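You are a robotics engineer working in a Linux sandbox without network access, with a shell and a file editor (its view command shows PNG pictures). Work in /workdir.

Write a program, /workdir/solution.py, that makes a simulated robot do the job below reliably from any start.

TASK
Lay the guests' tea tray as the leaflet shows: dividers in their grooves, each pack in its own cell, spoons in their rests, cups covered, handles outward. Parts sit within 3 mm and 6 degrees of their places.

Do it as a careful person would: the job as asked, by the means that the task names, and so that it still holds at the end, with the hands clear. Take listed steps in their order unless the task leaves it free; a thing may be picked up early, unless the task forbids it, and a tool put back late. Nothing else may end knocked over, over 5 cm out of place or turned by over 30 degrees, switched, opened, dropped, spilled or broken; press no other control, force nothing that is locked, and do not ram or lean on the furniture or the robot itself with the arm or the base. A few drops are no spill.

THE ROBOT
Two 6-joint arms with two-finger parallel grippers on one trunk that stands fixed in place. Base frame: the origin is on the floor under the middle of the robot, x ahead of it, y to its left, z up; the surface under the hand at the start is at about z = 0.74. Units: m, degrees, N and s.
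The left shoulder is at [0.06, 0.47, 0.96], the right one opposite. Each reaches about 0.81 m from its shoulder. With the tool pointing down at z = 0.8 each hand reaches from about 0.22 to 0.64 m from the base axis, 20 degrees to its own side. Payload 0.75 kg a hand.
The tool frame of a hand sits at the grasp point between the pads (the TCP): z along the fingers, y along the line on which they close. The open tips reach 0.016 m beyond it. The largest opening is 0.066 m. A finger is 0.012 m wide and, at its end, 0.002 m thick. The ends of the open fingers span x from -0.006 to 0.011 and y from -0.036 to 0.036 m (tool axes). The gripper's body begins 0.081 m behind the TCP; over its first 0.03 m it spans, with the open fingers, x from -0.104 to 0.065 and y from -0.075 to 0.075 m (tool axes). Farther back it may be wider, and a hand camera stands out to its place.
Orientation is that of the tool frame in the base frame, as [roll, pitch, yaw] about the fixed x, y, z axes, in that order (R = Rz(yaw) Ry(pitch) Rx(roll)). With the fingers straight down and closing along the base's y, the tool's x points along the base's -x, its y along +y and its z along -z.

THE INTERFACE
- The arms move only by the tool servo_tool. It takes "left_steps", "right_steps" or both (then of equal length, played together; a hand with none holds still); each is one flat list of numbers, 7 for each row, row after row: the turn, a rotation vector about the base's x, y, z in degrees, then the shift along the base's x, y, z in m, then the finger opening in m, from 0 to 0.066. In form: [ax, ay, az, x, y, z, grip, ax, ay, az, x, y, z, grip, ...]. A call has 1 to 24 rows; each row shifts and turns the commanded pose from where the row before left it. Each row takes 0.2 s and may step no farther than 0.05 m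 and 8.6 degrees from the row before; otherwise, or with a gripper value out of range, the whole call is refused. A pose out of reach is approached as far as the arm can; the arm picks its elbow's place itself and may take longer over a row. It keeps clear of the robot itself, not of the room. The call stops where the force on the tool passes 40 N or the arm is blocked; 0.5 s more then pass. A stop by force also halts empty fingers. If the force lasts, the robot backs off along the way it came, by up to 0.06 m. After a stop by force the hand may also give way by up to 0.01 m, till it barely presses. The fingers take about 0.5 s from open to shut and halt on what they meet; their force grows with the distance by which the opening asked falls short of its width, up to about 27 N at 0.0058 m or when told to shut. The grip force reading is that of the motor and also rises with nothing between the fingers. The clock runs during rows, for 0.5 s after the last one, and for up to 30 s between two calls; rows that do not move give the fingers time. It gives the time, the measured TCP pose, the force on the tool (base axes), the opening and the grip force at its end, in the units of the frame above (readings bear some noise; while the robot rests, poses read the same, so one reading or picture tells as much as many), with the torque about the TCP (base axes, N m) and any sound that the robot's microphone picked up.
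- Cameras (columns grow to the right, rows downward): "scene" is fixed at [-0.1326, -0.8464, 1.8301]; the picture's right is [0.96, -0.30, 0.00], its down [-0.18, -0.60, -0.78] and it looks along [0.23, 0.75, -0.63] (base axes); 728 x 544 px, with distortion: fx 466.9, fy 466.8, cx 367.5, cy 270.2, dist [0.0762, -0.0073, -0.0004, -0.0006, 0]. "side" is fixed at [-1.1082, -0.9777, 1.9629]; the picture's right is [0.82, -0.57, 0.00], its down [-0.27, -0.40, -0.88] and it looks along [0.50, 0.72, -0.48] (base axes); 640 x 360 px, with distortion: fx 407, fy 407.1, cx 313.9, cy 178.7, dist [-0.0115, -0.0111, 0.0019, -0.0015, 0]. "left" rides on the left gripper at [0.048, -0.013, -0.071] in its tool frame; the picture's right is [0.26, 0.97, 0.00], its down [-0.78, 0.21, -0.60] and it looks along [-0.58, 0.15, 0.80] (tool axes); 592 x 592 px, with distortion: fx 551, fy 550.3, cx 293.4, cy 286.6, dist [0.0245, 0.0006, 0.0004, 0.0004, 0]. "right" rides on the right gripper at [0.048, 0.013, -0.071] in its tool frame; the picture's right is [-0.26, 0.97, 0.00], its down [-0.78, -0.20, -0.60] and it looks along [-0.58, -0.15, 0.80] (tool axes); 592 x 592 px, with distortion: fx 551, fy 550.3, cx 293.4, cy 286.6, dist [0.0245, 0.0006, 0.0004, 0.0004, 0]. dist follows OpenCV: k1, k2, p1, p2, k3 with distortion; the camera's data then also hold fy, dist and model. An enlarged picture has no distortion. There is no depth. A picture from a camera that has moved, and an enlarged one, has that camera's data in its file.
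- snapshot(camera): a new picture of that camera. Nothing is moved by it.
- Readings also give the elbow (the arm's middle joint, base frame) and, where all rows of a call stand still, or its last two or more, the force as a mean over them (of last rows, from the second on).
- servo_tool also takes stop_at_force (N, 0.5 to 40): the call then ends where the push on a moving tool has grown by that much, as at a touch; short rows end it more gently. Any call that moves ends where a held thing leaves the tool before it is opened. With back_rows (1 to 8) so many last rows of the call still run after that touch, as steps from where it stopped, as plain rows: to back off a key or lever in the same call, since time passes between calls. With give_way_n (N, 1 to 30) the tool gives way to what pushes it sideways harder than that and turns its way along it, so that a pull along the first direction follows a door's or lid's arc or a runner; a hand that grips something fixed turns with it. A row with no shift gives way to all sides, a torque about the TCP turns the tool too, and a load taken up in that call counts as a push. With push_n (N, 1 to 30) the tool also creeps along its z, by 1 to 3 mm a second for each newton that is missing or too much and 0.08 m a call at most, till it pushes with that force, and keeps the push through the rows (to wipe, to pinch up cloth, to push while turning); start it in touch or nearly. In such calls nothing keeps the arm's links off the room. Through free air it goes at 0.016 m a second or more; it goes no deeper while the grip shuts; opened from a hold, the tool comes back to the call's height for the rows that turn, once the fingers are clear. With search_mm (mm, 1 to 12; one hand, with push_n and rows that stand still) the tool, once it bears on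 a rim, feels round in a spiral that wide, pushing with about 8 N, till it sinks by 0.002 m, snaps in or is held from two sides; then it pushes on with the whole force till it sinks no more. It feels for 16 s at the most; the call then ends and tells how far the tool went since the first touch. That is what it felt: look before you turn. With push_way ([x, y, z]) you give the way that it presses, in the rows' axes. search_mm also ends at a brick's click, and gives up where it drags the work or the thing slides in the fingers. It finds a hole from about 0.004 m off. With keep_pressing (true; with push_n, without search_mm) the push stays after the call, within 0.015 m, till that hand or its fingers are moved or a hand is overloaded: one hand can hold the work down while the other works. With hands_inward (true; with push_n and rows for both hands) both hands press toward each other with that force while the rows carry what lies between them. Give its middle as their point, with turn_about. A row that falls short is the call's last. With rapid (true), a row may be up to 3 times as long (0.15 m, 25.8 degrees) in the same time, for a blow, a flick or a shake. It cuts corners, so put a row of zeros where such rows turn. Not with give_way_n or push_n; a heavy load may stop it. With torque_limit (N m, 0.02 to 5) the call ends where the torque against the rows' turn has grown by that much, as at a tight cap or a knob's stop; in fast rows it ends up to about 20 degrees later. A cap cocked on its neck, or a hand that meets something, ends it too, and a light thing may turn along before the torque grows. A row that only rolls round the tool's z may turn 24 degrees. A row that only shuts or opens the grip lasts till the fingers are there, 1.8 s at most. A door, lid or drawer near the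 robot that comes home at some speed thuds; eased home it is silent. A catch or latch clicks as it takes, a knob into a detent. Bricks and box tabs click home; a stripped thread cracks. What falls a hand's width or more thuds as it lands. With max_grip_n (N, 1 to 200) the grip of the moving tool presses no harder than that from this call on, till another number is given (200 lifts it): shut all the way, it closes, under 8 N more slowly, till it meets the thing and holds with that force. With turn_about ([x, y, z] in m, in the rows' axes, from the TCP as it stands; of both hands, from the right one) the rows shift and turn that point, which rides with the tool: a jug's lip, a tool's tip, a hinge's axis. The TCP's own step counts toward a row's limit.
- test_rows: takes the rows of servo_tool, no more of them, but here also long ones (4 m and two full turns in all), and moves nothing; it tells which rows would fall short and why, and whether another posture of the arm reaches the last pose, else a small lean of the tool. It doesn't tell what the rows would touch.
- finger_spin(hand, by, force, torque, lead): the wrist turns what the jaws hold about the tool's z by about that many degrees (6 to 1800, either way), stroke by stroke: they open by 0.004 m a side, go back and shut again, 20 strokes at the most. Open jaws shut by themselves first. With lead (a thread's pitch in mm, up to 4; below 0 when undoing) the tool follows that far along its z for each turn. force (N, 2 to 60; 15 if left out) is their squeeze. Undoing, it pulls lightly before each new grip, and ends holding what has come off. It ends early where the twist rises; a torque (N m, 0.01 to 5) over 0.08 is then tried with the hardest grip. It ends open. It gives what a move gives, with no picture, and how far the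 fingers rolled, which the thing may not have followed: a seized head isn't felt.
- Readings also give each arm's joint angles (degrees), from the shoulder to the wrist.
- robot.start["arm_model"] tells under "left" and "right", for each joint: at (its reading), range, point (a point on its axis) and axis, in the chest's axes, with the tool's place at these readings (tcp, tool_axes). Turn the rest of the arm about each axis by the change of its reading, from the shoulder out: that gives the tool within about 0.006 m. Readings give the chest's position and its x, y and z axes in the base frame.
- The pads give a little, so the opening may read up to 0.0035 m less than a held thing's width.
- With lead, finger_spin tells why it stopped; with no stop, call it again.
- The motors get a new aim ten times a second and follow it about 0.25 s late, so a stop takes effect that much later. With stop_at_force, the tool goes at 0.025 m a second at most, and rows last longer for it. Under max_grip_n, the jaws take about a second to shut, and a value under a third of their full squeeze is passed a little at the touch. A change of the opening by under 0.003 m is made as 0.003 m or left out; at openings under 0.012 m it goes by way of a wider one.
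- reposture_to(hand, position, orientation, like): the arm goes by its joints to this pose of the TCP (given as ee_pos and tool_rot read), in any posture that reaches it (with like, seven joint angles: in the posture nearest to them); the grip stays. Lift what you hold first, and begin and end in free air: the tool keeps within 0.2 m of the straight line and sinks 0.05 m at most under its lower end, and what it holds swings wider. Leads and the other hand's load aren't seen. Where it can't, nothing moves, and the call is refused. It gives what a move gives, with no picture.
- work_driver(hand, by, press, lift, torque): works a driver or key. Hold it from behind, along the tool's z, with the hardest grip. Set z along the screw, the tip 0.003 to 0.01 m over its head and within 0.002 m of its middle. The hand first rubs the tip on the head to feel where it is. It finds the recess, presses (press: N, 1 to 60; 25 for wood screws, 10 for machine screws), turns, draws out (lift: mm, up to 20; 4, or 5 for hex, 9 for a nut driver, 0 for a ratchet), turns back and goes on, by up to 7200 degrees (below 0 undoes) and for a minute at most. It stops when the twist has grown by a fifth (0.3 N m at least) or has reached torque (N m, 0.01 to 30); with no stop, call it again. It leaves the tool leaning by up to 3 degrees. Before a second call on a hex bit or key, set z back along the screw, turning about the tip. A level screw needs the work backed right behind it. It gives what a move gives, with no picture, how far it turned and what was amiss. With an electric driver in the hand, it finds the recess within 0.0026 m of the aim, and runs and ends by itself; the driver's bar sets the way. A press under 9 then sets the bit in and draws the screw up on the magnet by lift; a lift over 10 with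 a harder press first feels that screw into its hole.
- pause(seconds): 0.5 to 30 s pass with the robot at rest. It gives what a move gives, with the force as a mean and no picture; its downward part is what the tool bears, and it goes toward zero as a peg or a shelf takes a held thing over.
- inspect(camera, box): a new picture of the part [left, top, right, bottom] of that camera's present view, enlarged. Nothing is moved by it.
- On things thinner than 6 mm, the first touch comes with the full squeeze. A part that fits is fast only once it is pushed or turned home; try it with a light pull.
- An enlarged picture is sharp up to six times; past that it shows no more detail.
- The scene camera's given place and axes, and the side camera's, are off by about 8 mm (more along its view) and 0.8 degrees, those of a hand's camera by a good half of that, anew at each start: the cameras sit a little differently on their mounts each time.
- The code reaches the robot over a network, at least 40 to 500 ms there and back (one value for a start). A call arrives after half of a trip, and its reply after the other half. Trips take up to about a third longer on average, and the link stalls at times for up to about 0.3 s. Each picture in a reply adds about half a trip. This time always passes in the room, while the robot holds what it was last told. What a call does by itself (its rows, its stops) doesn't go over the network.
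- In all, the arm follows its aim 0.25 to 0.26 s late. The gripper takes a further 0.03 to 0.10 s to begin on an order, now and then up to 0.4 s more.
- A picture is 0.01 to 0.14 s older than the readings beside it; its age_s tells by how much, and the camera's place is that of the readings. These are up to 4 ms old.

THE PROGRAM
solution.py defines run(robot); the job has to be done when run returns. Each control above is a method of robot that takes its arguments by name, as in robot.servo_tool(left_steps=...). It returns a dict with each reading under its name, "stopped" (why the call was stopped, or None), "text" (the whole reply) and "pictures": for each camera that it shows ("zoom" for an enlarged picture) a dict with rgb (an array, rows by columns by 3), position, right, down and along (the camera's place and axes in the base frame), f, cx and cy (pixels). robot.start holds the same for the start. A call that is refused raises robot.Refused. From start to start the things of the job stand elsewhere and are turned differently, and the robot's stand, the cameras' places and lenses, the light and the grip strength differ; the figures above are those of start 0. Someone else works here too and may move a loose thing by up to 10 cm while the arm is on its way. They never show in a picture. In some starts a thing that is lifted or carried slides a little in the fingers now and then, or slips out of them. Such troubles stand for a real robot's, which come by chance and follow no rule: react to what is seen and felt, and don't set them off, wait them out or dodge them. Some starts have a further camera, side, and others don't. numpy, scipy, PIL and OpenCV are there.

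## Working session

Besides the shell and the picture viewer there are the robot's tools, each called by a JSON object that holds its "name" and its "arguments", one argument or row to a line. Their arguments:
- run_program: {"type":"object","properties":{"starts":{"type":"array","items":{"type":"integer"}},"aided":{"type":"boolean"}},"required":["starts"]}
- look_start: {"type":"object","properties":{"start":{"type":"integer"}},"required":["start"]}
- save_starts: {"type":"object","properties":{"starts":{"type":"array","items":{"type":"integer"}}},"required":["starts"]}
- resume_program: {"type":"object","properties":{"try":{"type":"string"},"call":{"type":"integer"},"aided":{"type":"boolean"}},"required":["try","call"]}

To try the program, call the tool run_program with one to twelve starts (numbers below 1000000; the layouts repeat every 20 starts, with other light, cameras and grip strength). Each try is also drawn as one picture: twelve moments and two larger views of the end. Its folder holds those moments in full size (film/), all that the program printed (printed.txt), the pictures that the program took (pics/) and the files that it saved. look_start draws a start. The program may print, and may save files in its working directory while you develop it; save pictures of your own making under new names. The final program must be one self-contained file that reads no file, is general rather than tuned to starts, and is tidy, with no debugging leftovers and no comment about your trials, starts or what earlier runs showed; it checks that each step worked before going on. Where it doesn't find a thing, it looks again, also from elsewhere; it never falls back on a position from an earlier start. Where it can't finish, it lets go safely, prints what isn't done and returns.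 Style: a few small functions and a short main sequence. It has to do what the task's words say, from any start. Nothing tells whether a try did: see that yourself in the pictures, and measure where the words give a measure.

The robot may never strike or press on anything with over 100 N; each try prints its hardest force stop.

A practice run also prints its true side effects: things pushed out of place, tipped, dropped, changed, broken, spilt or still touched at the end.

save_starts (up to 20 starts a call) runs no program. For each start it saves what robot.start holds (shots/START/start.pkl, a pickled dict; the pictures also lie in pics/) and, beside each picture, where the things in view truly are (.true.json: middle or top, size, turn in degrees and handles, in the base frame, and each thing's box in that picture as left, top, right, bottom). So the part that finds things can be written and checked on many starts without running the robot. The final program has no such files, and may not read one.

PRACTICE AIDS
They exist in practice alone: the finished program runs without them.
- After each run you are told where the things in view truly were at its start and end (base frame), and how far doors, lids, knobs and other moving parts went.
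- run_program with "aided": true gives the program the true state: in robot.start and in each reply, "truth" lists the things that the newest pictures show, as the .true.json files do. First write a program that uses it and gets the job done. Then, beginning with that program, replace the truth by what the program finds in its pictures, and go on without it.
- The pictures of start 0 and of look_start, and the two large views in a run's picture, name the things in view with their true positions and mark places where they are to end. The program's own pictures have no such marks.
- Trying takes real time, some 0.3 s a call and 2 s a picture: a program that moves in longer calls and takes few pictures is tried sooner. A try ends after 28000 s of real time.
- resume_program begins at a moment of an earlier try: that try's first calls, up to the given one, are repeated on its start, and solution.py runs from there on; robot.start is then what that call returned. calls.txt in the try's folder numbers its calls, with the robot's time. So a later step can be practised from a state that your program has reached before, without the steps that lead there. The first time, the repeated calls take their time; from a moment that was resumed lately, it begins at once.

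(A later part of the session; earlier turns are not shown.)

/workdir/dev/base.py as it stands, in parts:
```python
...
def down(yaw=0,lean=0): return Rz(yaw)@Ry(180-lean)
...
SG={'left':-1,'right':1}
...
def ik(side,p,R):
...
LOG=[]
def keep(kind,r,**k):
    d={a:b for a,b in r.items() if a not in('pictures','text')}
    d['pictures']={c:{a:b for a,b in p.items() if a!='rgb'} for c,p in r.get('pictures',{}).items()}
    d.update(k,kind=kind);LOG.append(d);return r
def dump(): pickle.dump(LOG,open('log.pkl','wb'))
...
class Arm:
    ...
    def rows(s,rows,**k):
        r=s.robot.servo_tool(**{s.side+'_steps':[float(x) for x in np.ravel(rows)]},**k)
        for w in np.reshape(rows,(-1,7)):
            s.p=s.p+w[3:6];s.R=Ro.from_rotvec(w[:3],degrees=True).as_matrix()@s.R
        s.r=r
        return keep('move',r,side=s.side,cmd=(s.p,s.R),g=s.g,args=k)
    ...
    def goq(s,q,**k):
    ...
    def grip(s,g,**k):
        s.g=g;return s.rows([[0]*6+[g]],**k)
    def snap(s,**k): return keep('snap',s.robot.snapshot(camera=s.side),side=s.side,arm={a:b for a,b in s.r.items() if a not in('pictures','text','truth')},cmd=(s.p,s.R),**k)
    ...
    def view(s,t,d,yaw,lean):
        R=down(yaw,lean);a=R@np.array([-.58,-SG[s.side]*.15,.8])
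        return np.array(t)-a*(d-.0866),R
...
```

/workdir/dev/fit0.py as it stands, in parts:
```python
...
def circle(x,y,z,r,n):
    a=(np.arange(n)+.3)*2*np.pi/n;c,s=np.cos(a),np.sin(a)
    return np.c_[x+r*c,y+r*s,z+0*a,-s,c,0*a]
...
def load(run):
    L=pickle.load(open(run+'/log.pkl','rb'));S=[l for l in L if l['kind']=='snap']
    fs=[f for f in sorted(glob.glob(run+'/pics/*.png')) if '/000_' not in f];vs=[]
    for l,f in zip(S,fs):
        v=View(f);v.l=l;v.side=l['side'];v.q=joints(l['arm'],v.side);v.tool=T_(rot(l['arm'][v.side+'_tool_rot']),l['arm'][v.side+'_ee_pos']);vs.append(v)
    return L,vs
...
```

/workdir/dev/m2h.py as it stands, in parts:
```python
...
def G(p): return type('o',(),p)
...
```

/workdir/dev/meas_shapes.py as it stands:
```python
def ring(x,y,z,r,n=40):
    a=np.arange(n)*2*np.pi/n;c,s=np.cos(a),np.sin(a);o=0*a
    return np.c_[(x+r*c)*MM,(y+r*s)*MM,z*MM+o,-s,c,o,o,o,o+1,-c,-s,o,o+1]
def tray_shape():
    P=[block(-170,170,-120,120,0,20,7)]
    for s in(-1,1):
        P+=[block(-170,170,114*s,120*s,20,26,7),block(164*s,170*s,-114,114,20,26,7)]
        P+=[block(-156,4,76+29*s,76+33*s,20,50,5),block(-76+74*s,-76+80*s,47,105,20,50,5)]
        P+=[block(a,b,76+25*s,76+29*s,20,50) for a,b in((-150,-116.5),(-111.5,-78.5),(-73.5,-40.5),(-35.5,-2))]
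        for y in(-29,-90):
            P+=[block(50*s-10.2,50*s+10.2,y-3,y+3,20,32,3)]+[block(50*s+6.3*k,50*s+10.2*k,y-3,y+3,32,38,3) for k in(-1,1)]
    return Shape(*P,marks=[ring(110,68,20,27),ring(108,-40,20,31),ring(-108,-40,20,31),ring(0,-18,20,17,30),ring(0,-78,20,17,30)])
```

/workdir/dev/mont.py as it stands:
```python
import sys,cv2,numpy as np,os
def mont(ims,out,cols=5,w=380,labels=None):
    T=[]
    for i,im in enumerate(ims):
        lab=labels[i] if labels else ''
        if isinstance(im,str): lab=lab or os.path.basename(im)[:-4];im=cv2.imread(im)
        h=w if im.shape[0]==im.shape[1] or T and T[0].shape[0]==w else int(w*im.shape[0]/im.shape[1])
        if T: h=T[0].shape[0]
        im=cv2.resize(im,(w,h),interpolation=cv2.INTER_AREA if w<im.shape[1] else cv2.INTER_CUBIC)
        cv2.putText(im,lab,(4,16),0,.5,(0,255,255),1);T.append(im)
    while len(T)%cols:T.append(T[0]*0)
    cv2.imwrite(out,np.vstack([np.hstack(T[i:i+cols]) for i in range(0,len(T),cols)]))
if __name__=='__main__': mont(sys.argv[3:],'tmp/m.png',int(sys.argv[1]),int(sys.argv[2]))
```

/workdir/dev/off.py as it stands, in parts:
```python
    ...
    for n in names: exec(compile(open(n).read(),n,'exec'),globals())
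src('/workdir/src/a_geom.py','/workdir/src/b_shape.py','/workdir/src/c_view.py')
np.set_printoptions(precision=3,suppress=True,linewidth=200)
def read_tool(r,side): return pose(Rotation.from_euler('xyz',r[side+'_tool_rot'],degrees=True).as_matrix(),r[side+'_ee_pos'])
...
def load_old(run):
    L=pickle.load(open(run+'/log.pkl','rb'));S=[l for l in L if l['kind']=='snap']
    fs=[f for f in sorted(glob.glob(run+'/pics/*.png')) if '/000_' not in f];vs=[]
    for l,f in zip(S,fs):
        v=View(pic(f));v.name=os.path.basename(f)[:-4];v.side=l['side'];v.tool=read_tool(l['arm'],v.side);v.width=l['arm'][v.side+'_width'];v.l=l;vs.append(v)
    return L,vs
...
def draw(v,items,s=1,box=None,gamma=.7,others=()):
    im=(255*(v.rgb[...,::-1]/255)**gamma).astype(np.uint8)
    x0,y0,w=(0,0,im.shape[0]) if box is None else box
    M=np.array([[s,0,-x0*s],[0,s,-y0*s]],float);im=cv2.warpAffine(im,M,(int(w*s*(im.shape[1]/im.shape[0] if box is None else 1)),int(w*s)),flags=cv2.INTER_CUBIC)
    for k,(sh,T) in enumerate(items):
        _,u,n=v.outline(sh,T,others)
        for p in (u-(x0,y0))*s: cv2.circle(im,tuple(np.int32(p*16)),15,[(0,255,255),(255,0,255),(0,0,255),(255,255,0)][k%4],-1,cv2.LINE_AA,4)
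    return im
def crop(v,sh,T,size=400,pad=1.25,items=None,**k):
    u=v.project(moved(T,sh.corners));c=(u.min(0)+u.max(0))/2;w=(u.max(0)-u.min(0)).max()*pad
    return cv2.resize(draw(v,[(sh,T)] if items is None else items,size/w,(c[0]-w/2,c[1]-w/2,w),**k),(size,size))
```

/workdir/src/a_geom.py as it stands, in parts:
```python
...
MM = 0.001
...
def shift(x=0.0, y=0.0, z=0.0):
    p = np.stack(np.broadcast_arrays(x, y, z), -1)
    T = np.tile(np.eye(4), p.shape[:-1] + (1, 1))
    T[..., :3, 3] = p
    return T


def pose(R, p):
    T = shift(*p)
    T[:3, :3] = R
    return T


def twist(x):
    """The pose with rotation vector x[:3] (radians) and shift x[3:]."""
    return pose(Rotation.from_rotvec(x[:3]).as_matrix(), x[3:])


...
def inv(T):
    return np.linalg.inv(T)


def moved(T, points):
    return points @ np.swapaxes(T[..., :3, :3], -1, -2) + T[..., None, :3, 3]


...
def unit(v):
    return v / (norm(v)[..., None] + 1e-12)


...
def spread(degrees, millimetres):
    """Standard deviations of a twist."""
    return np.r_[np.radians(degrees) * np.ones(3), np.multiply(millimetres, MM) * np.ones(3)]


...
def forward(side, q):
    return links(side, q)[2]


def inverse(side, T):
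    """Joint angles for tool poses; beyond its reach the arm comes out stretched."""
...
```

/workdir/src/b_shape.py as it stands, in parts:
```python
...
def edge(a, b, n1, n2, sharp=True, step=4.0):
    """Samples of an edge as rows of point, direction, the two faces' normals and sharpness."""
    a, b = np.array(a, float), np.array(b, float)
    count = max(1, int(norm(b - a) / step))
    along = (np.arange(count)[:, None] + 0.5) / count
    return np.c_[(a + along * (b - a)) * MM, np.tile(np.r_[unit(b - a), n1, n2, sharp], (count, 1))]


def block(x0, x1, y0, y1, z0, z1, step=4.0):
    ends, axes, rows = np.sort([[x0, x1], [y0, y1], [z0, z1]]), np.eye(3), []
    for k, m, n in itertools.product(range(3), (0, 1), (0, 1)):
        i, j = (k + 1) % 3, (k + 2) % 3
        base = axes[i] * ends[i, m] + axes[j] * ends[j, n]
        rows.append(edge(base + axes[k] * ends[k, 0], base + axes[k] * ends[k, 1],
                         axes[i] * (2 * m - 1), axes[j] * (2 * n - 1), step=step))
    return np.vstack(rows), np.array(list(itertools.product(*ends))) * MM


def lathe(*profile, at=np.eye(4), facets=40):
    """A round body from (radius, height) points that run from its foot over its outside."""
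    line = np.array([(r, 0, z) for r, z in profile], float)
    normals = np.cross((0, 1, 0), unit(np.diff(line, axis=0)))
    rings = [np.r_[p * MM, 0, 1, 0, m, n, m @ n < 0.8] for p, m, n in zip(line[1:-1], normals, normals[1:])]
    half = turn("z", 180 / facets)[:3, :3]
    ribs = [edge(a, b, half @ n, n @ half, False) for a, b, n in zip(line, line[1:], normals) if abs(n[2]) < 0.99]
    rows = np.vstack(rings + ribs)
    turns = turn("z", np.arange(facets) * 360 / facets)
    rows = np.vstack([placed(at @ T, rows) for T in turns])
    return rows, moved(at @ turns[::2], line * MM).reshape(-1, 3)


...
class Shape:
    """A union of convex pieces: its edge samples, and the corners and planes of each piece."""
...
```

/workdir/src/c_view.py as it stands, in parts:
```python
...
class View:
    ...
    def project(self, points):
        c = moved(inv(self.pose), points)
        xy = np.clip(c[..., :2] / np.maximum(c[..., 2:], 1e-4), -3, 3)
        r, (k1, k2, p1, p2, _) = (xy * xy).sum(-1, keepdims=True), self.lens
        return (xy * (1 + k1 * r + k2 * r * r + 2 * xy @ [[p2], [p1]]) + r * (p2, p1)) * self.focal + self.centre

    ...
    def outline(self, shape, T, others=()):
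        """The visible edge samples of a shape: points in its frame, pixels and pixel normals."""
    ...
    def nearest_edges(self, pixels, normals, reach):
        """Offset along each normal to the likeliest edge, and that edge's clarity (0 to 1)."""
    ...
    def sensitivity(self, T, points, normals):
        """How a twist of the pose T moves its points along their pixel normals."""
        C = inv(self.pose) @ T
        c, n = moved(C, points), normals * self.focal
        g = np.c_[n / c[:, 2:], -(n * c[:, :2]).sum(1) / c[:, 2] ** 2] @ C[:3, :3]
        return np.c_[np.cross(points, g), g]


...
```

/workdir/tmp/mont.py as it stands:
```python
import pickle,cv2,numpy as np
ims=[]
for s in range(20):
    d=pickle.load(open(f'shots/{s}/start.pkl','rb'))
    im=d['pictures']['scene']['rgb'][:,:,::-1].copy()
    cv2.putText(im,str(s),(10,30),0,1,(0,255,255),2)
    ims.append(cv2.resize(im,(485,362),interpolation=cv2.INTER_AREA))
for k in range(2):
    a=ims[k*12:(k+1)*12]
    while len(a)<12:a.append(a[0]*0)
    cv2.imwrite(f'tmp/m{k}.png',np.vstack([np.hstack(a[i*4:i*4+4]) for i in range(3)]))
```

View /workdir/tmp/m.png

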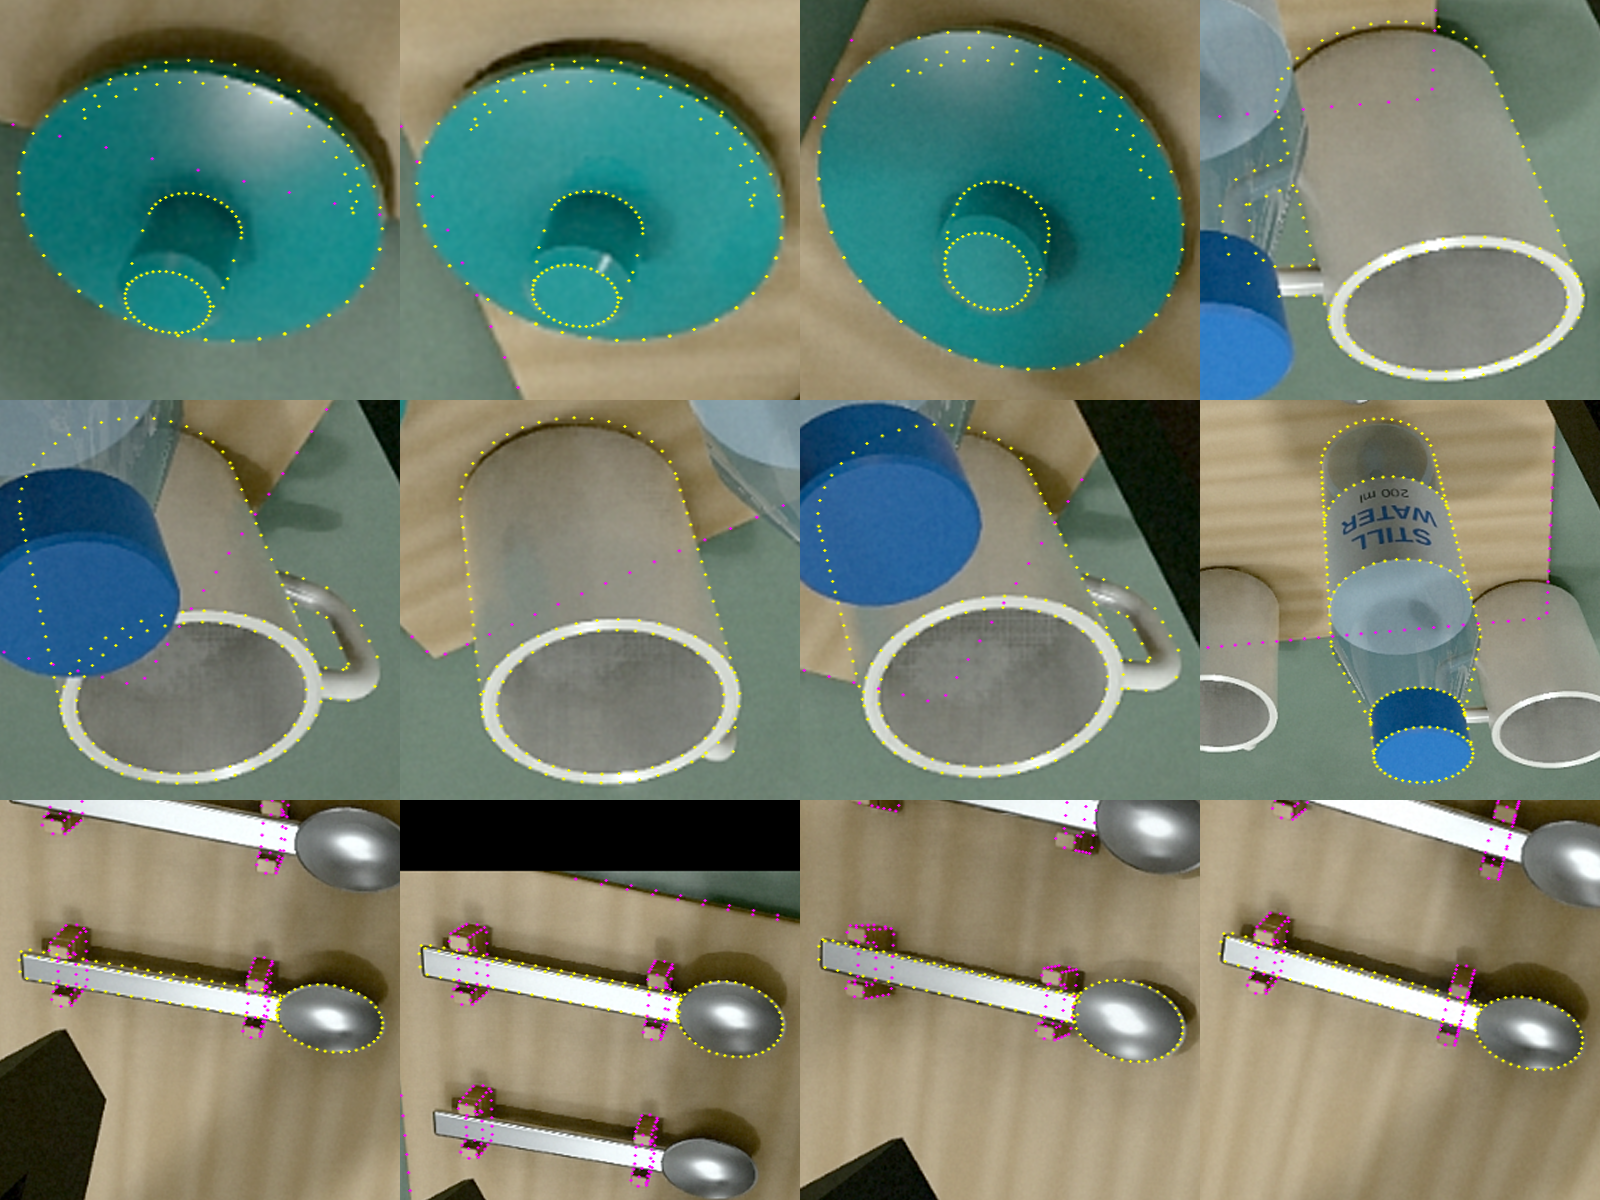

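```bash
cd /workdir
cat > dev/e5.py <<'E'
def run(robot):
    A={s:Arm(robot,s) for s in SG};keep('start',robot.start);l,r=A['left'],A['right']
    l.goq(ik('left',np.array([.36,.13,1.0]),down(-45)))
    r.goq(ik('right',np.array([.36,-.13,1.04]),down(70,50)))
    q=ik('left',l.p,l.R)
    for roll in(-135,-90,-45,0,45,90,135):
        q[5]=roll;l.goq(q);r.snap();LOG[-1]['other']={a:b for a,b in l.r.items() if a not in('pictures','text','truth')}
    q[5]=0;l.goq(q)
    l.goq(ik('left',np.array([.42,.07,.95]),down(-45)))
    r.goq(ik('right',np.array([.36,-.47,1.0]),down(0)))
    l.goq(ik('left',np.array([.33,.43,.93]),down(0,-20)))
    for g in(.066,.048,.03,.016,.004,0):
        l.grip(g);l.rows([[0]*6+[g]]*2);l.snap();print(g,l.r['left_width'],l.r['left_grip_force'])
    dump()
E
cat dev/base.py dev/e5.py > solution.py && python -c "
exec(open('dev/base.py').read())
print(ik('right',np.array([.36,-.13,1.04]),down(70,50)),ik('left',np.array([.36,.13,1.0]),down(-45)),ik('left',np.array([.33,.43,.93]),down(0,-20)))"
```

```text
[ 38.3914  -5.3531 114.0005  45.0752  34.5451 -61.1341] [48.5763 19.0053 75.661   0.     85.3336  3.5763] [  6.7432   2.8422 114.7598   2.3227  82.2768   6.0277]
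```

{"name": "run_program", "arguments": {
  "starts": [6]
}}

```text
start 6: the program ran to its end; ended at 86 s after 41 calls; force stops 0; side effects: none; picture: runs/011_start6/film.png
truly, at the start (base frame, m): tea tray middle [0.378, 0.139, 0.765], turned -90.0 degrees; divider middle [0.423, 0.532, 0.772], turned -93.0 degrees; divider middle [0.418, 0.458, 0.772], turned -93.0 degrees; divider middle [0.414, 0.383, 0.772], turned -93.0 degrees; green tea pack middle [0.551, 0.417, 0.781], turned -9.0 degrees; breakfast tea pack middle [0.529, 0.547, 0.781], turned -93.0 degrees; coffee pack middle [0.574, 0.34, 0.779], turned 108.0 degrees; sugar pack middle [0.525, 0.483, 0.781], turned -93.0 degrees; tea cup middle [0.565, -0.121, 0.781], turned -99.0 degrees; cup cover middle [0.43, -0.287, 0.762], turned 82.0 degrees; coffee spoon middle [0.345, -0.098, 0.761], turned -97.0 degrees; tea cup middle [0.527, -0.261, 0.781], turned 4.0 degrees; cup cover middle [0.317, -0.305, 0.762], turned 40.0 degrees; milk portion middle [0.295, 0.407, 0.762], turned -5.0 degrees; coffee spoon middle [0.339, -0.153, 0.761], turned -97.0 degrees; sealed water bottle middle [0.443, -0.161, 0.819], turned -97.0 degrees
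truly, at the end (base frame, m): tea tray middle [0.378, 0.139, 0.765], turned -90.0 degrees; divider middle [0.423, 0.532, 0.772], turned -93.0 degrees; divider middle [0.418, 0.458, 0.772], turned -93.0 degrees; divider middle [0.414, 0.383, 0.772], turned -93.0 degrees; green tea pack middle [0.551, 0.417, 0.781], turned -9.0 degrees; breakfast tea pack middle [0.529, 0.547, 0.781], turned -93.0 degrees; coffee pack middle [0.574, 0.34, 0.779], turned 108.0 degrees; sugar pack middle [0.525, 0.483, 0.781], turned -93.0 degrees; tea cup middle [0.565, -0.121, 0.781], turned -99.0 degrees; cup cover middle [0.43, -0.287, 0.762], turned 82.0 degrees; milk portion middle [0.31, 0.561, 0.762], turned 111.0 degrees; coffee spoon middle [0.345, -0.098, 0.761], turned -97.0 degrees; tea cup middle [0.527, -0.261, 0.781], turned 4.0 degrees; cup cover middle [0.317, -0.305, 0.762], turned 40.0 degrees; milk portion middle [0.295, 0.407, 0.762], turned -5.0 degrees; coffee spoon middle [0.339, -0.153, 0.761], turned -97.0 degrees
0.066 0.066 0.1
0.048 0.048 0.1
0.03 0.0299 0.0
0.016 0.0161 0.0
0.004 0.004 0.0
0 0.0 22.5
```

```bash
cd /workdir && python dev/mont.py 5 360 $(ls runs/011_start6/pics/*.png | grep -v /000_)
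```

```text
(no output)
```

View /workdir/tmp/m.png

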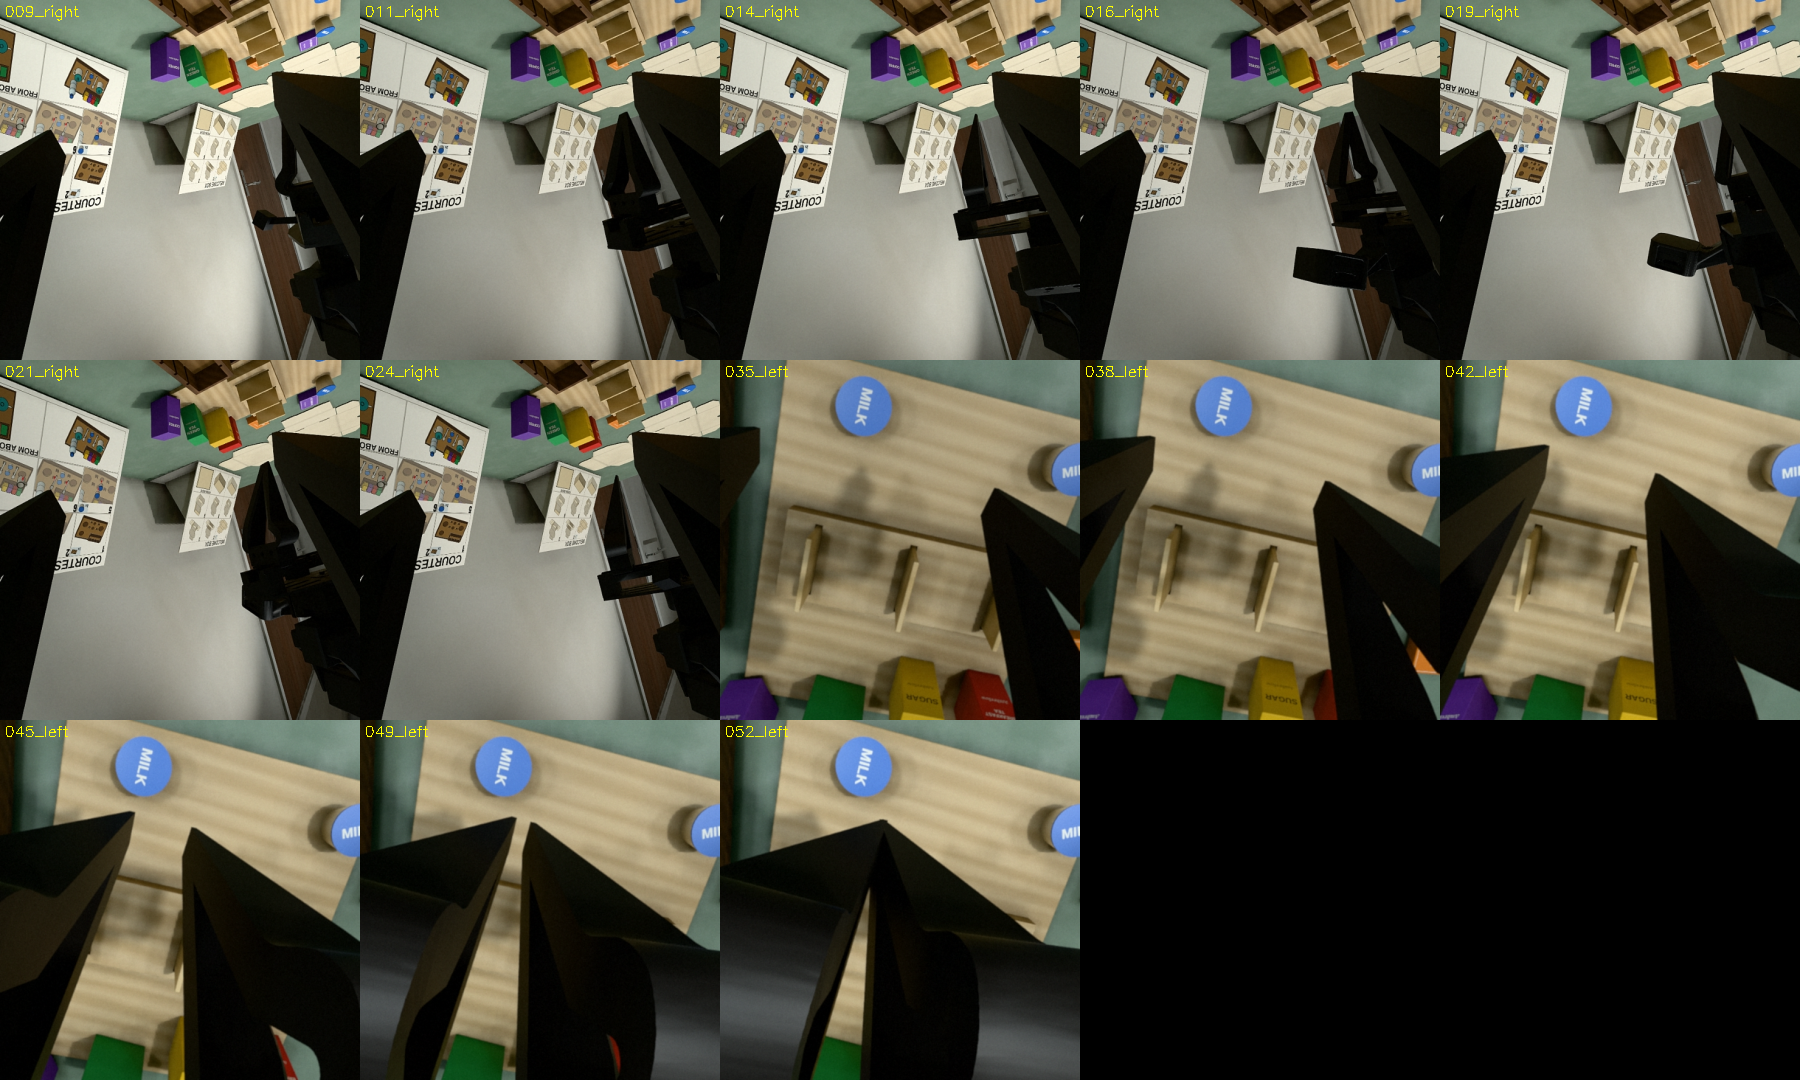

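```bash
cd /workdir && cat > dev/e5.py <<'E'
def run(robot):
    A={s:Arm(robot,s) for s in SG};keep('start',robot.start);l,r=A['left'],A['right']
    l.goq(ik('left',np.array([.45,.10,.97]),down(-45)))
    r.goq(ik('right',*r.view((.45,.10,1.045),.33,62,50)))
    q=ik('left',l.p,l.R)
    for roll in(-150,-120,-90,-60,-30,0,30,60,90,120,150):
        q[5]=roll;l.goq(q);r.snap();LOG[-1]['other']={a:b for a,b in l.r.items() if a not in('pictures','text','truth')}
    dump()
E
cat dev/base.py dev/e5.py > solution.py && python -c "
exec(open('dev/base.py').read())
class a: side='right'
p,R=Arm.view(a,(.45,.10,1.045),.33,62,50);print(p,ik('right',p,R),ik('left',np.array([.45,.10,.97]),down(-45)))"
```

```text
[ 0.3051 -0.0947  1.062 ] [ 54.1927 -10.2071 114.7831  13.5707  26.3263 -17.2444] [43.4926 39.7923 46.8463 -0.     93.3615 -1.5074]
```

{"name": "run_program", "arguments": {
  "starts": [6]
}}

```text
start 6: the program ran to its end; ended at 52 s after 26 calls; force stops 0; side effects: none; picture: runs/012_start6/film.png
truly, at the start (base frame, m): tea tray middle [0.378, 0.139, 0.765], turned -90.0 degrees; divider middle [0.423, 0.532, 0.772], turned -93.0 degrees; divider middle [0.418, 0.458, 0.772], turned -93.0 degrees; divider middle [0.414, 0.383, 0.772], turned -93.0 degrees; green tea pack middle [0.551, 0.417, 0.781], turned -9.0 degrees; breakfast tea pack middle [0.529, 0.547, 0.781], turned -93.0 degrees; coffee pack middle [0.574, 0.34, 0.779], turned 108.0 degrees; sugar pack middle [0.525, 0.483, 0.781], turned -93.0 degrees; tea cup middle [0.565, -0.121, 0.781], turned -99.0 degrees; cup cover middle [0.43, -0.287, 0.762], turned 82.0 degrees; coffee spoon middle [0.345, -0.098, 0.761], turned -97.0 degrees; tea cup middle [0.527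, -0.261, 0.781], turned 4.0 degrees; cup cover middle [0.317, -0.305, 0.762], turned 40.0 degrees; milk portion middle [0.295, 0.407, 0.762], turned -5.0 degrees; coffee spoon middle [0.339, -0.153, 0.761], turned -97.0 degrees; sealed water bottle middle [0.443, -0.161, 0.819], turned -97.0 degrees
truly, at the end (base frame, m): tea tray middle [0.378, 0.139, 0.765], turned -90.0 degrees; divider middle [0.423, 0.532, 0.772], turned -93.0 degrees; divider middle [0.418, 0.458, 0.772], turned -93.0 degrees; divider middle [0.414, 0.383, 0.772], turned -93.0 degrees; green tea pack middle [0.551, 0.417, 0.781], turned -9.0 degrees; breakfast tea pack middle [0.529, 0.547, 0.781], turned -93.0 degrees; coffee pack middle [0.574, 0.34, 0.779], turned 108.0 degrees; sugar pack middle [0.525, 0.483, 0.781], turned -93.0 degrees; tea cup middle [0.565, -0.121, 0.781], turned -99.0 degrees; cup cover middle [0.43, -0.287, 0.762], turned 82.0 degrees; milk portion middle [0.31, 0.561, 0.762], turned 111.0 degrees; coffee spoon middle [0.345, -0.098, 0.761], turned -97.0 degrees; tea cup middle [0.527, -0.261, 0.781], turned 4.0 degrees; cup cover middle [0.317, -0.305, 0.762], turned 40.0 degrees; milk portion middle [0.295, 0.407, 0.762], turned -5.0 degrees; coffee spoon middle [0.339, -0.153, 0.761], turned -97.0 degrees
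```

```bash
cd /workdir && rm -f tmp/m.png && cat > dev/m8.py <<'E'
import off;from off import *
L,vs=load_old('runs/012_start6');x=pickle.load(open('tmp/x6.pkl','rb'))
def corr(side,tool,y): q=inverse(side,tool);return forward(side,q+y[:6])@inv(forward(side,q))
for v in vs:
    v.pose=corr('right',v.tool,x[12:24])@v.read@twist(x[18:24]*spread(1,1));t=read_tool(v.l['other'],'left');v.pose=inv(corr('left',t,x[:12])@t)@v.pose
    print(v.name,v.pose[:3,3])
def ortho(v,ax,off,r=.55):
    A,Z=np.meshgrid(np.arange(-130,130,r),np.arange(-240,30,r));P=np.zeros(A.shape+(3,));P[...,ax]=A;P[...,1-ax]=off;P[...,2]=Z
    u=v.project(P.reshape(-1,3)*MM).reshape(*A.shape,2);im=cv2.remap((255*(v.rgb[...,::-1]/255)**.45).astype(np.uint8),u.astype(np.float32),None,cv2.INTER_CUBIC)
    for a in range(-120,130,20):
        for z in range(-240,30,20): cv2.circle(im,(int((a+130)/r),int((z+240)/r)),1 if a%100 or z%100 else 3,(0,0,255),-1)
    return im
d=np.array([unit(v.pose[:2,3]) for v in vs])
a,b=vs[d[:,1].argmax()],vs[d[:,1].argmin()];c,e=vs[d[:,0].argmax()],vs[d[:,0].argmin()]
cv2.imwrite('tmp/m.png',np.hstack([ortho(a,0,36),ortho(b,0,0),ortho(c,1,0),ortho(e,1,0)]))
E
python dev/m8.py
```

```text
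009_right [-0.109  0.311 -0.096]
011_right [-0.247  0.217 -0.092]
014_right [-0.322  0.064 -0.092]
016_right [-0.312 -0.108 -0.095]
019_right [-0.216 -0.25  -0.1  ]
021_right [-0.063 -0.325 -0.1  ]
024_right [ 0.108 -0.314 -0.104]
026_right [ 0.248 -0.217 -0.107]
029_right [ 0.322 -0.066 -0.105]
031_right [ 0.312  0.104 -0.102]
034_right [ 0.217  0.246 -0.098]
```

View /workdir/tmp/m.png

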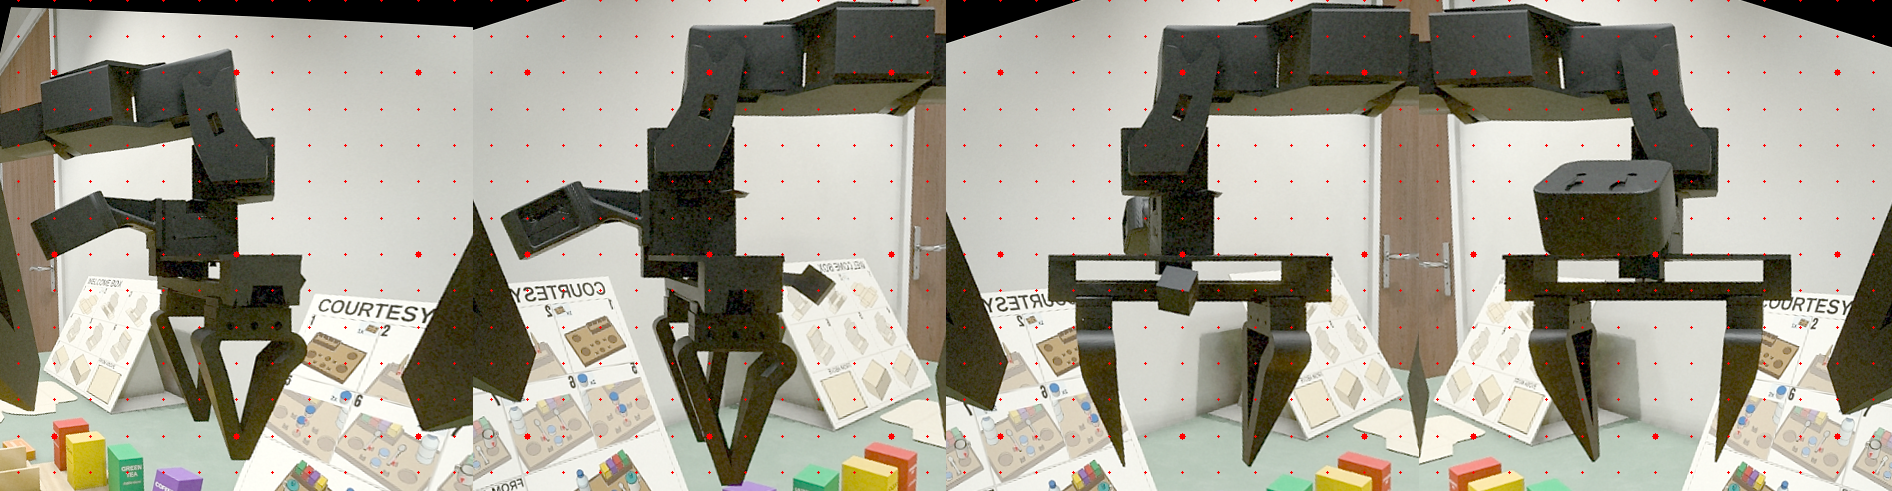

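```bash
cd /workdir && rm -f tmp/m.png && python - <<'E'
s=open('src/b_shape.py').read()
a=s.index('def block(');b=s.index('def lathe(')
s=s[:a]+'''def convex(corners, sharp=True, step=4.0):
    hull, rows = ConvexHull(corners), []
    for face, k in itertools.product(range(len(hull.simplices)), range(3)):
        other = hull.neighbors[face, k]
        m, n = hull.equations[[face, other], :3]
        if face < other and m @ n < 0.999:
            rows.append(edge(*hull.points[np.delete(hull.simplices[face], k)], m, n, sharp, step))
    return np.vstack(rows), hull.points * MM


def block(x0, x1, y0, y1, z0, z1, step=4.0):
    return convex(list(itertools.product((x0, x1), (y0, y1), (z0, z1))), step=step)


'''+s[b:]
open('src/b_shape.py','w').write(s)
E
cat > dev/m9.py <<'E'
from m2h import *
L1,own=load_old('runs/011_start6');own=own[7:];L2,oth=load_old('runs/012_start6');x=pickle.load(open('tmp/x6.pkl','rb'))
def corr(side,tool,y): q=inverse(side,tool);return forward(side,q+y[:6])@inv(forward(side,q))
for v in oth:
    v.pose=corr('right',v.tool,x[12:24])@v.read@twist(x[18:24]*spread(1,1));t=read_tool(v.l['other'],'left');v.pose=inv(corr('left',t,x[:12])@t)@v.pose;v.width=.066
for v in own: v.pose=inv(v.tool)@v.read@twist(np.array([.15,-.11,-.08,6.42,1.97,2.4])*spread(1,1))
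print(own[0].pose, inv(own[0].tool)@own[0].read)
def finger(p,s):
    g=G(p);return Shape(convex([(x,s*y,z) for x,y,z in[(g.x0,g.i,g.z),(g.x1,g.i,g.z),(g.x0,g.t,g.z),(g.x1,g.t,g.z),(g.X0,g.I,-35),(g.X1,g.I,-35),(g.X0,g.T,-35),(g.X1,g.T,-35)]],False,1.5))
P=dict(x0=-3,x1=8,i=0,t=2,z=15,X0=-26,X1=31,I=2,T=18)
free=list(P);dx=np.zeros(6);do=np.zeros(6)
for reach in(14,10,8,6,4,3,2,2,1.5,1.5):
    rows=[]
    for s in(-1,1):
        sh=finger(P,s);DD=[];tr=cKDTree(sh.edges[:,:3])
        for k in free:
            d=finger({**P,k:P[k]+.002},s);ds,j=cKDTree(d.edges[:,:3]).query(sh.edges[:,:3]);DD.append((d.edges[j,:3]-sh.edges[:,:3])*(ds<1e-5)[:,None]/.002)
        for v in own[:5]+oth:
            T=shift(0,s*v.width/2);pts,u,n=v.outline(sh,T,[(finger(P,-s),shift(0,-s*v.width/2),.001)]);m=pts[:,2]>-.028;pts,u,n=pts[m],u[m],n[m]
            if len(pts)<3: continue
            rr=reach if v in own else min(reach,3);j=tr.query(pts)[1];S=v.sensitivity(T,pts,n);o,c=v.nearest_edges(u,n,rr);Sc=-v.sensitivity(v.pose,moved(inv(v.pose)@T,pts),n)
            rows.append(np.c_[np.array([(S[:,3:]*d[j]).sum(1) for d in DD]).T,Sc*(v in own),(S[:,3:]+0)*(v in oth),o,c,0*o+rr])
    R=np.vstack(rows);J,o,c,rr=R[:,:-3],R[:,-3],R[:,-2],R[:,-1];y=np.zeros(J.shape[1]);pr=np.r_[np.full(9,3.),spread(.1,.4),[.002]*3]**-2.
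    for _ in range(4):
        r=o-J@y;w=c/(1+(r/(.8*rr))**2)**2/rr**2;y=np.linalg.solve(J.T@(J*w[:,None])+np.diag(pr),J.T@(w*o)-pr*np.r_[np.zeros(9),dx,np.zeros(3)])
    for k,n in enumerate(free): P[n]+=y[k]
    dx+=y[9:15]
    for v in own: v.pose=v.pose@twist(y[9:15])
    for v in oth: v.pose=shift(*-y[15:])@v.pose
    do[3:]+=y[15:]
print({k:round(float(v),2) for k,v in P.items()},dx/spread(1,1),do*1e3,(c*np.exp(-.5*r*r)).mean())
it=lambda v:[(finger(P,s),shift(0,s*v.width/2)) for s in(-1,1)]
big=Shape(block(-40,40,-40,40,-40,15))
mont([draw(v,it(v),gamma=.4) for v in (own[0],own[2],own[4])]+[crop(v,big,np.eye(4),500,1,items=it(v),gamma=.5) for v in(oth[0],oth[6],oth[8])],'tmp/m.png',3,500)
E
python dev/m9.py
```

```text
[[ 0.257 -0.777 -0.575  0.048]
 [ 0.966  0.208  0.151 -0.005]
 [ 0.002 -0.595  0.804 -0.071]
 [ 0.     0.     0.     1.   ]] [[ 0.257 -0.775 -0.577  0.049]
 [ 0.966  0.206  0.153 -0.012]
 [-0.    -0.597  0.802 -0.072]
 [ 0.     0.     0.     1.   ]]
{'x0': -0.28, 'x1': 9.49, 'i': -0.2, 't': 1.58, 'z': 14.88, 'X0': -18.67, 'X1': 19.17, 'I': 5.0, 'T': 24.26} [ 0.041 -0.113 -0.058 -0.308 -0.058 -0.054] [ 0.     0.     0.    -0.938 -0.154 -1.515] 0.6897279094559429
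```

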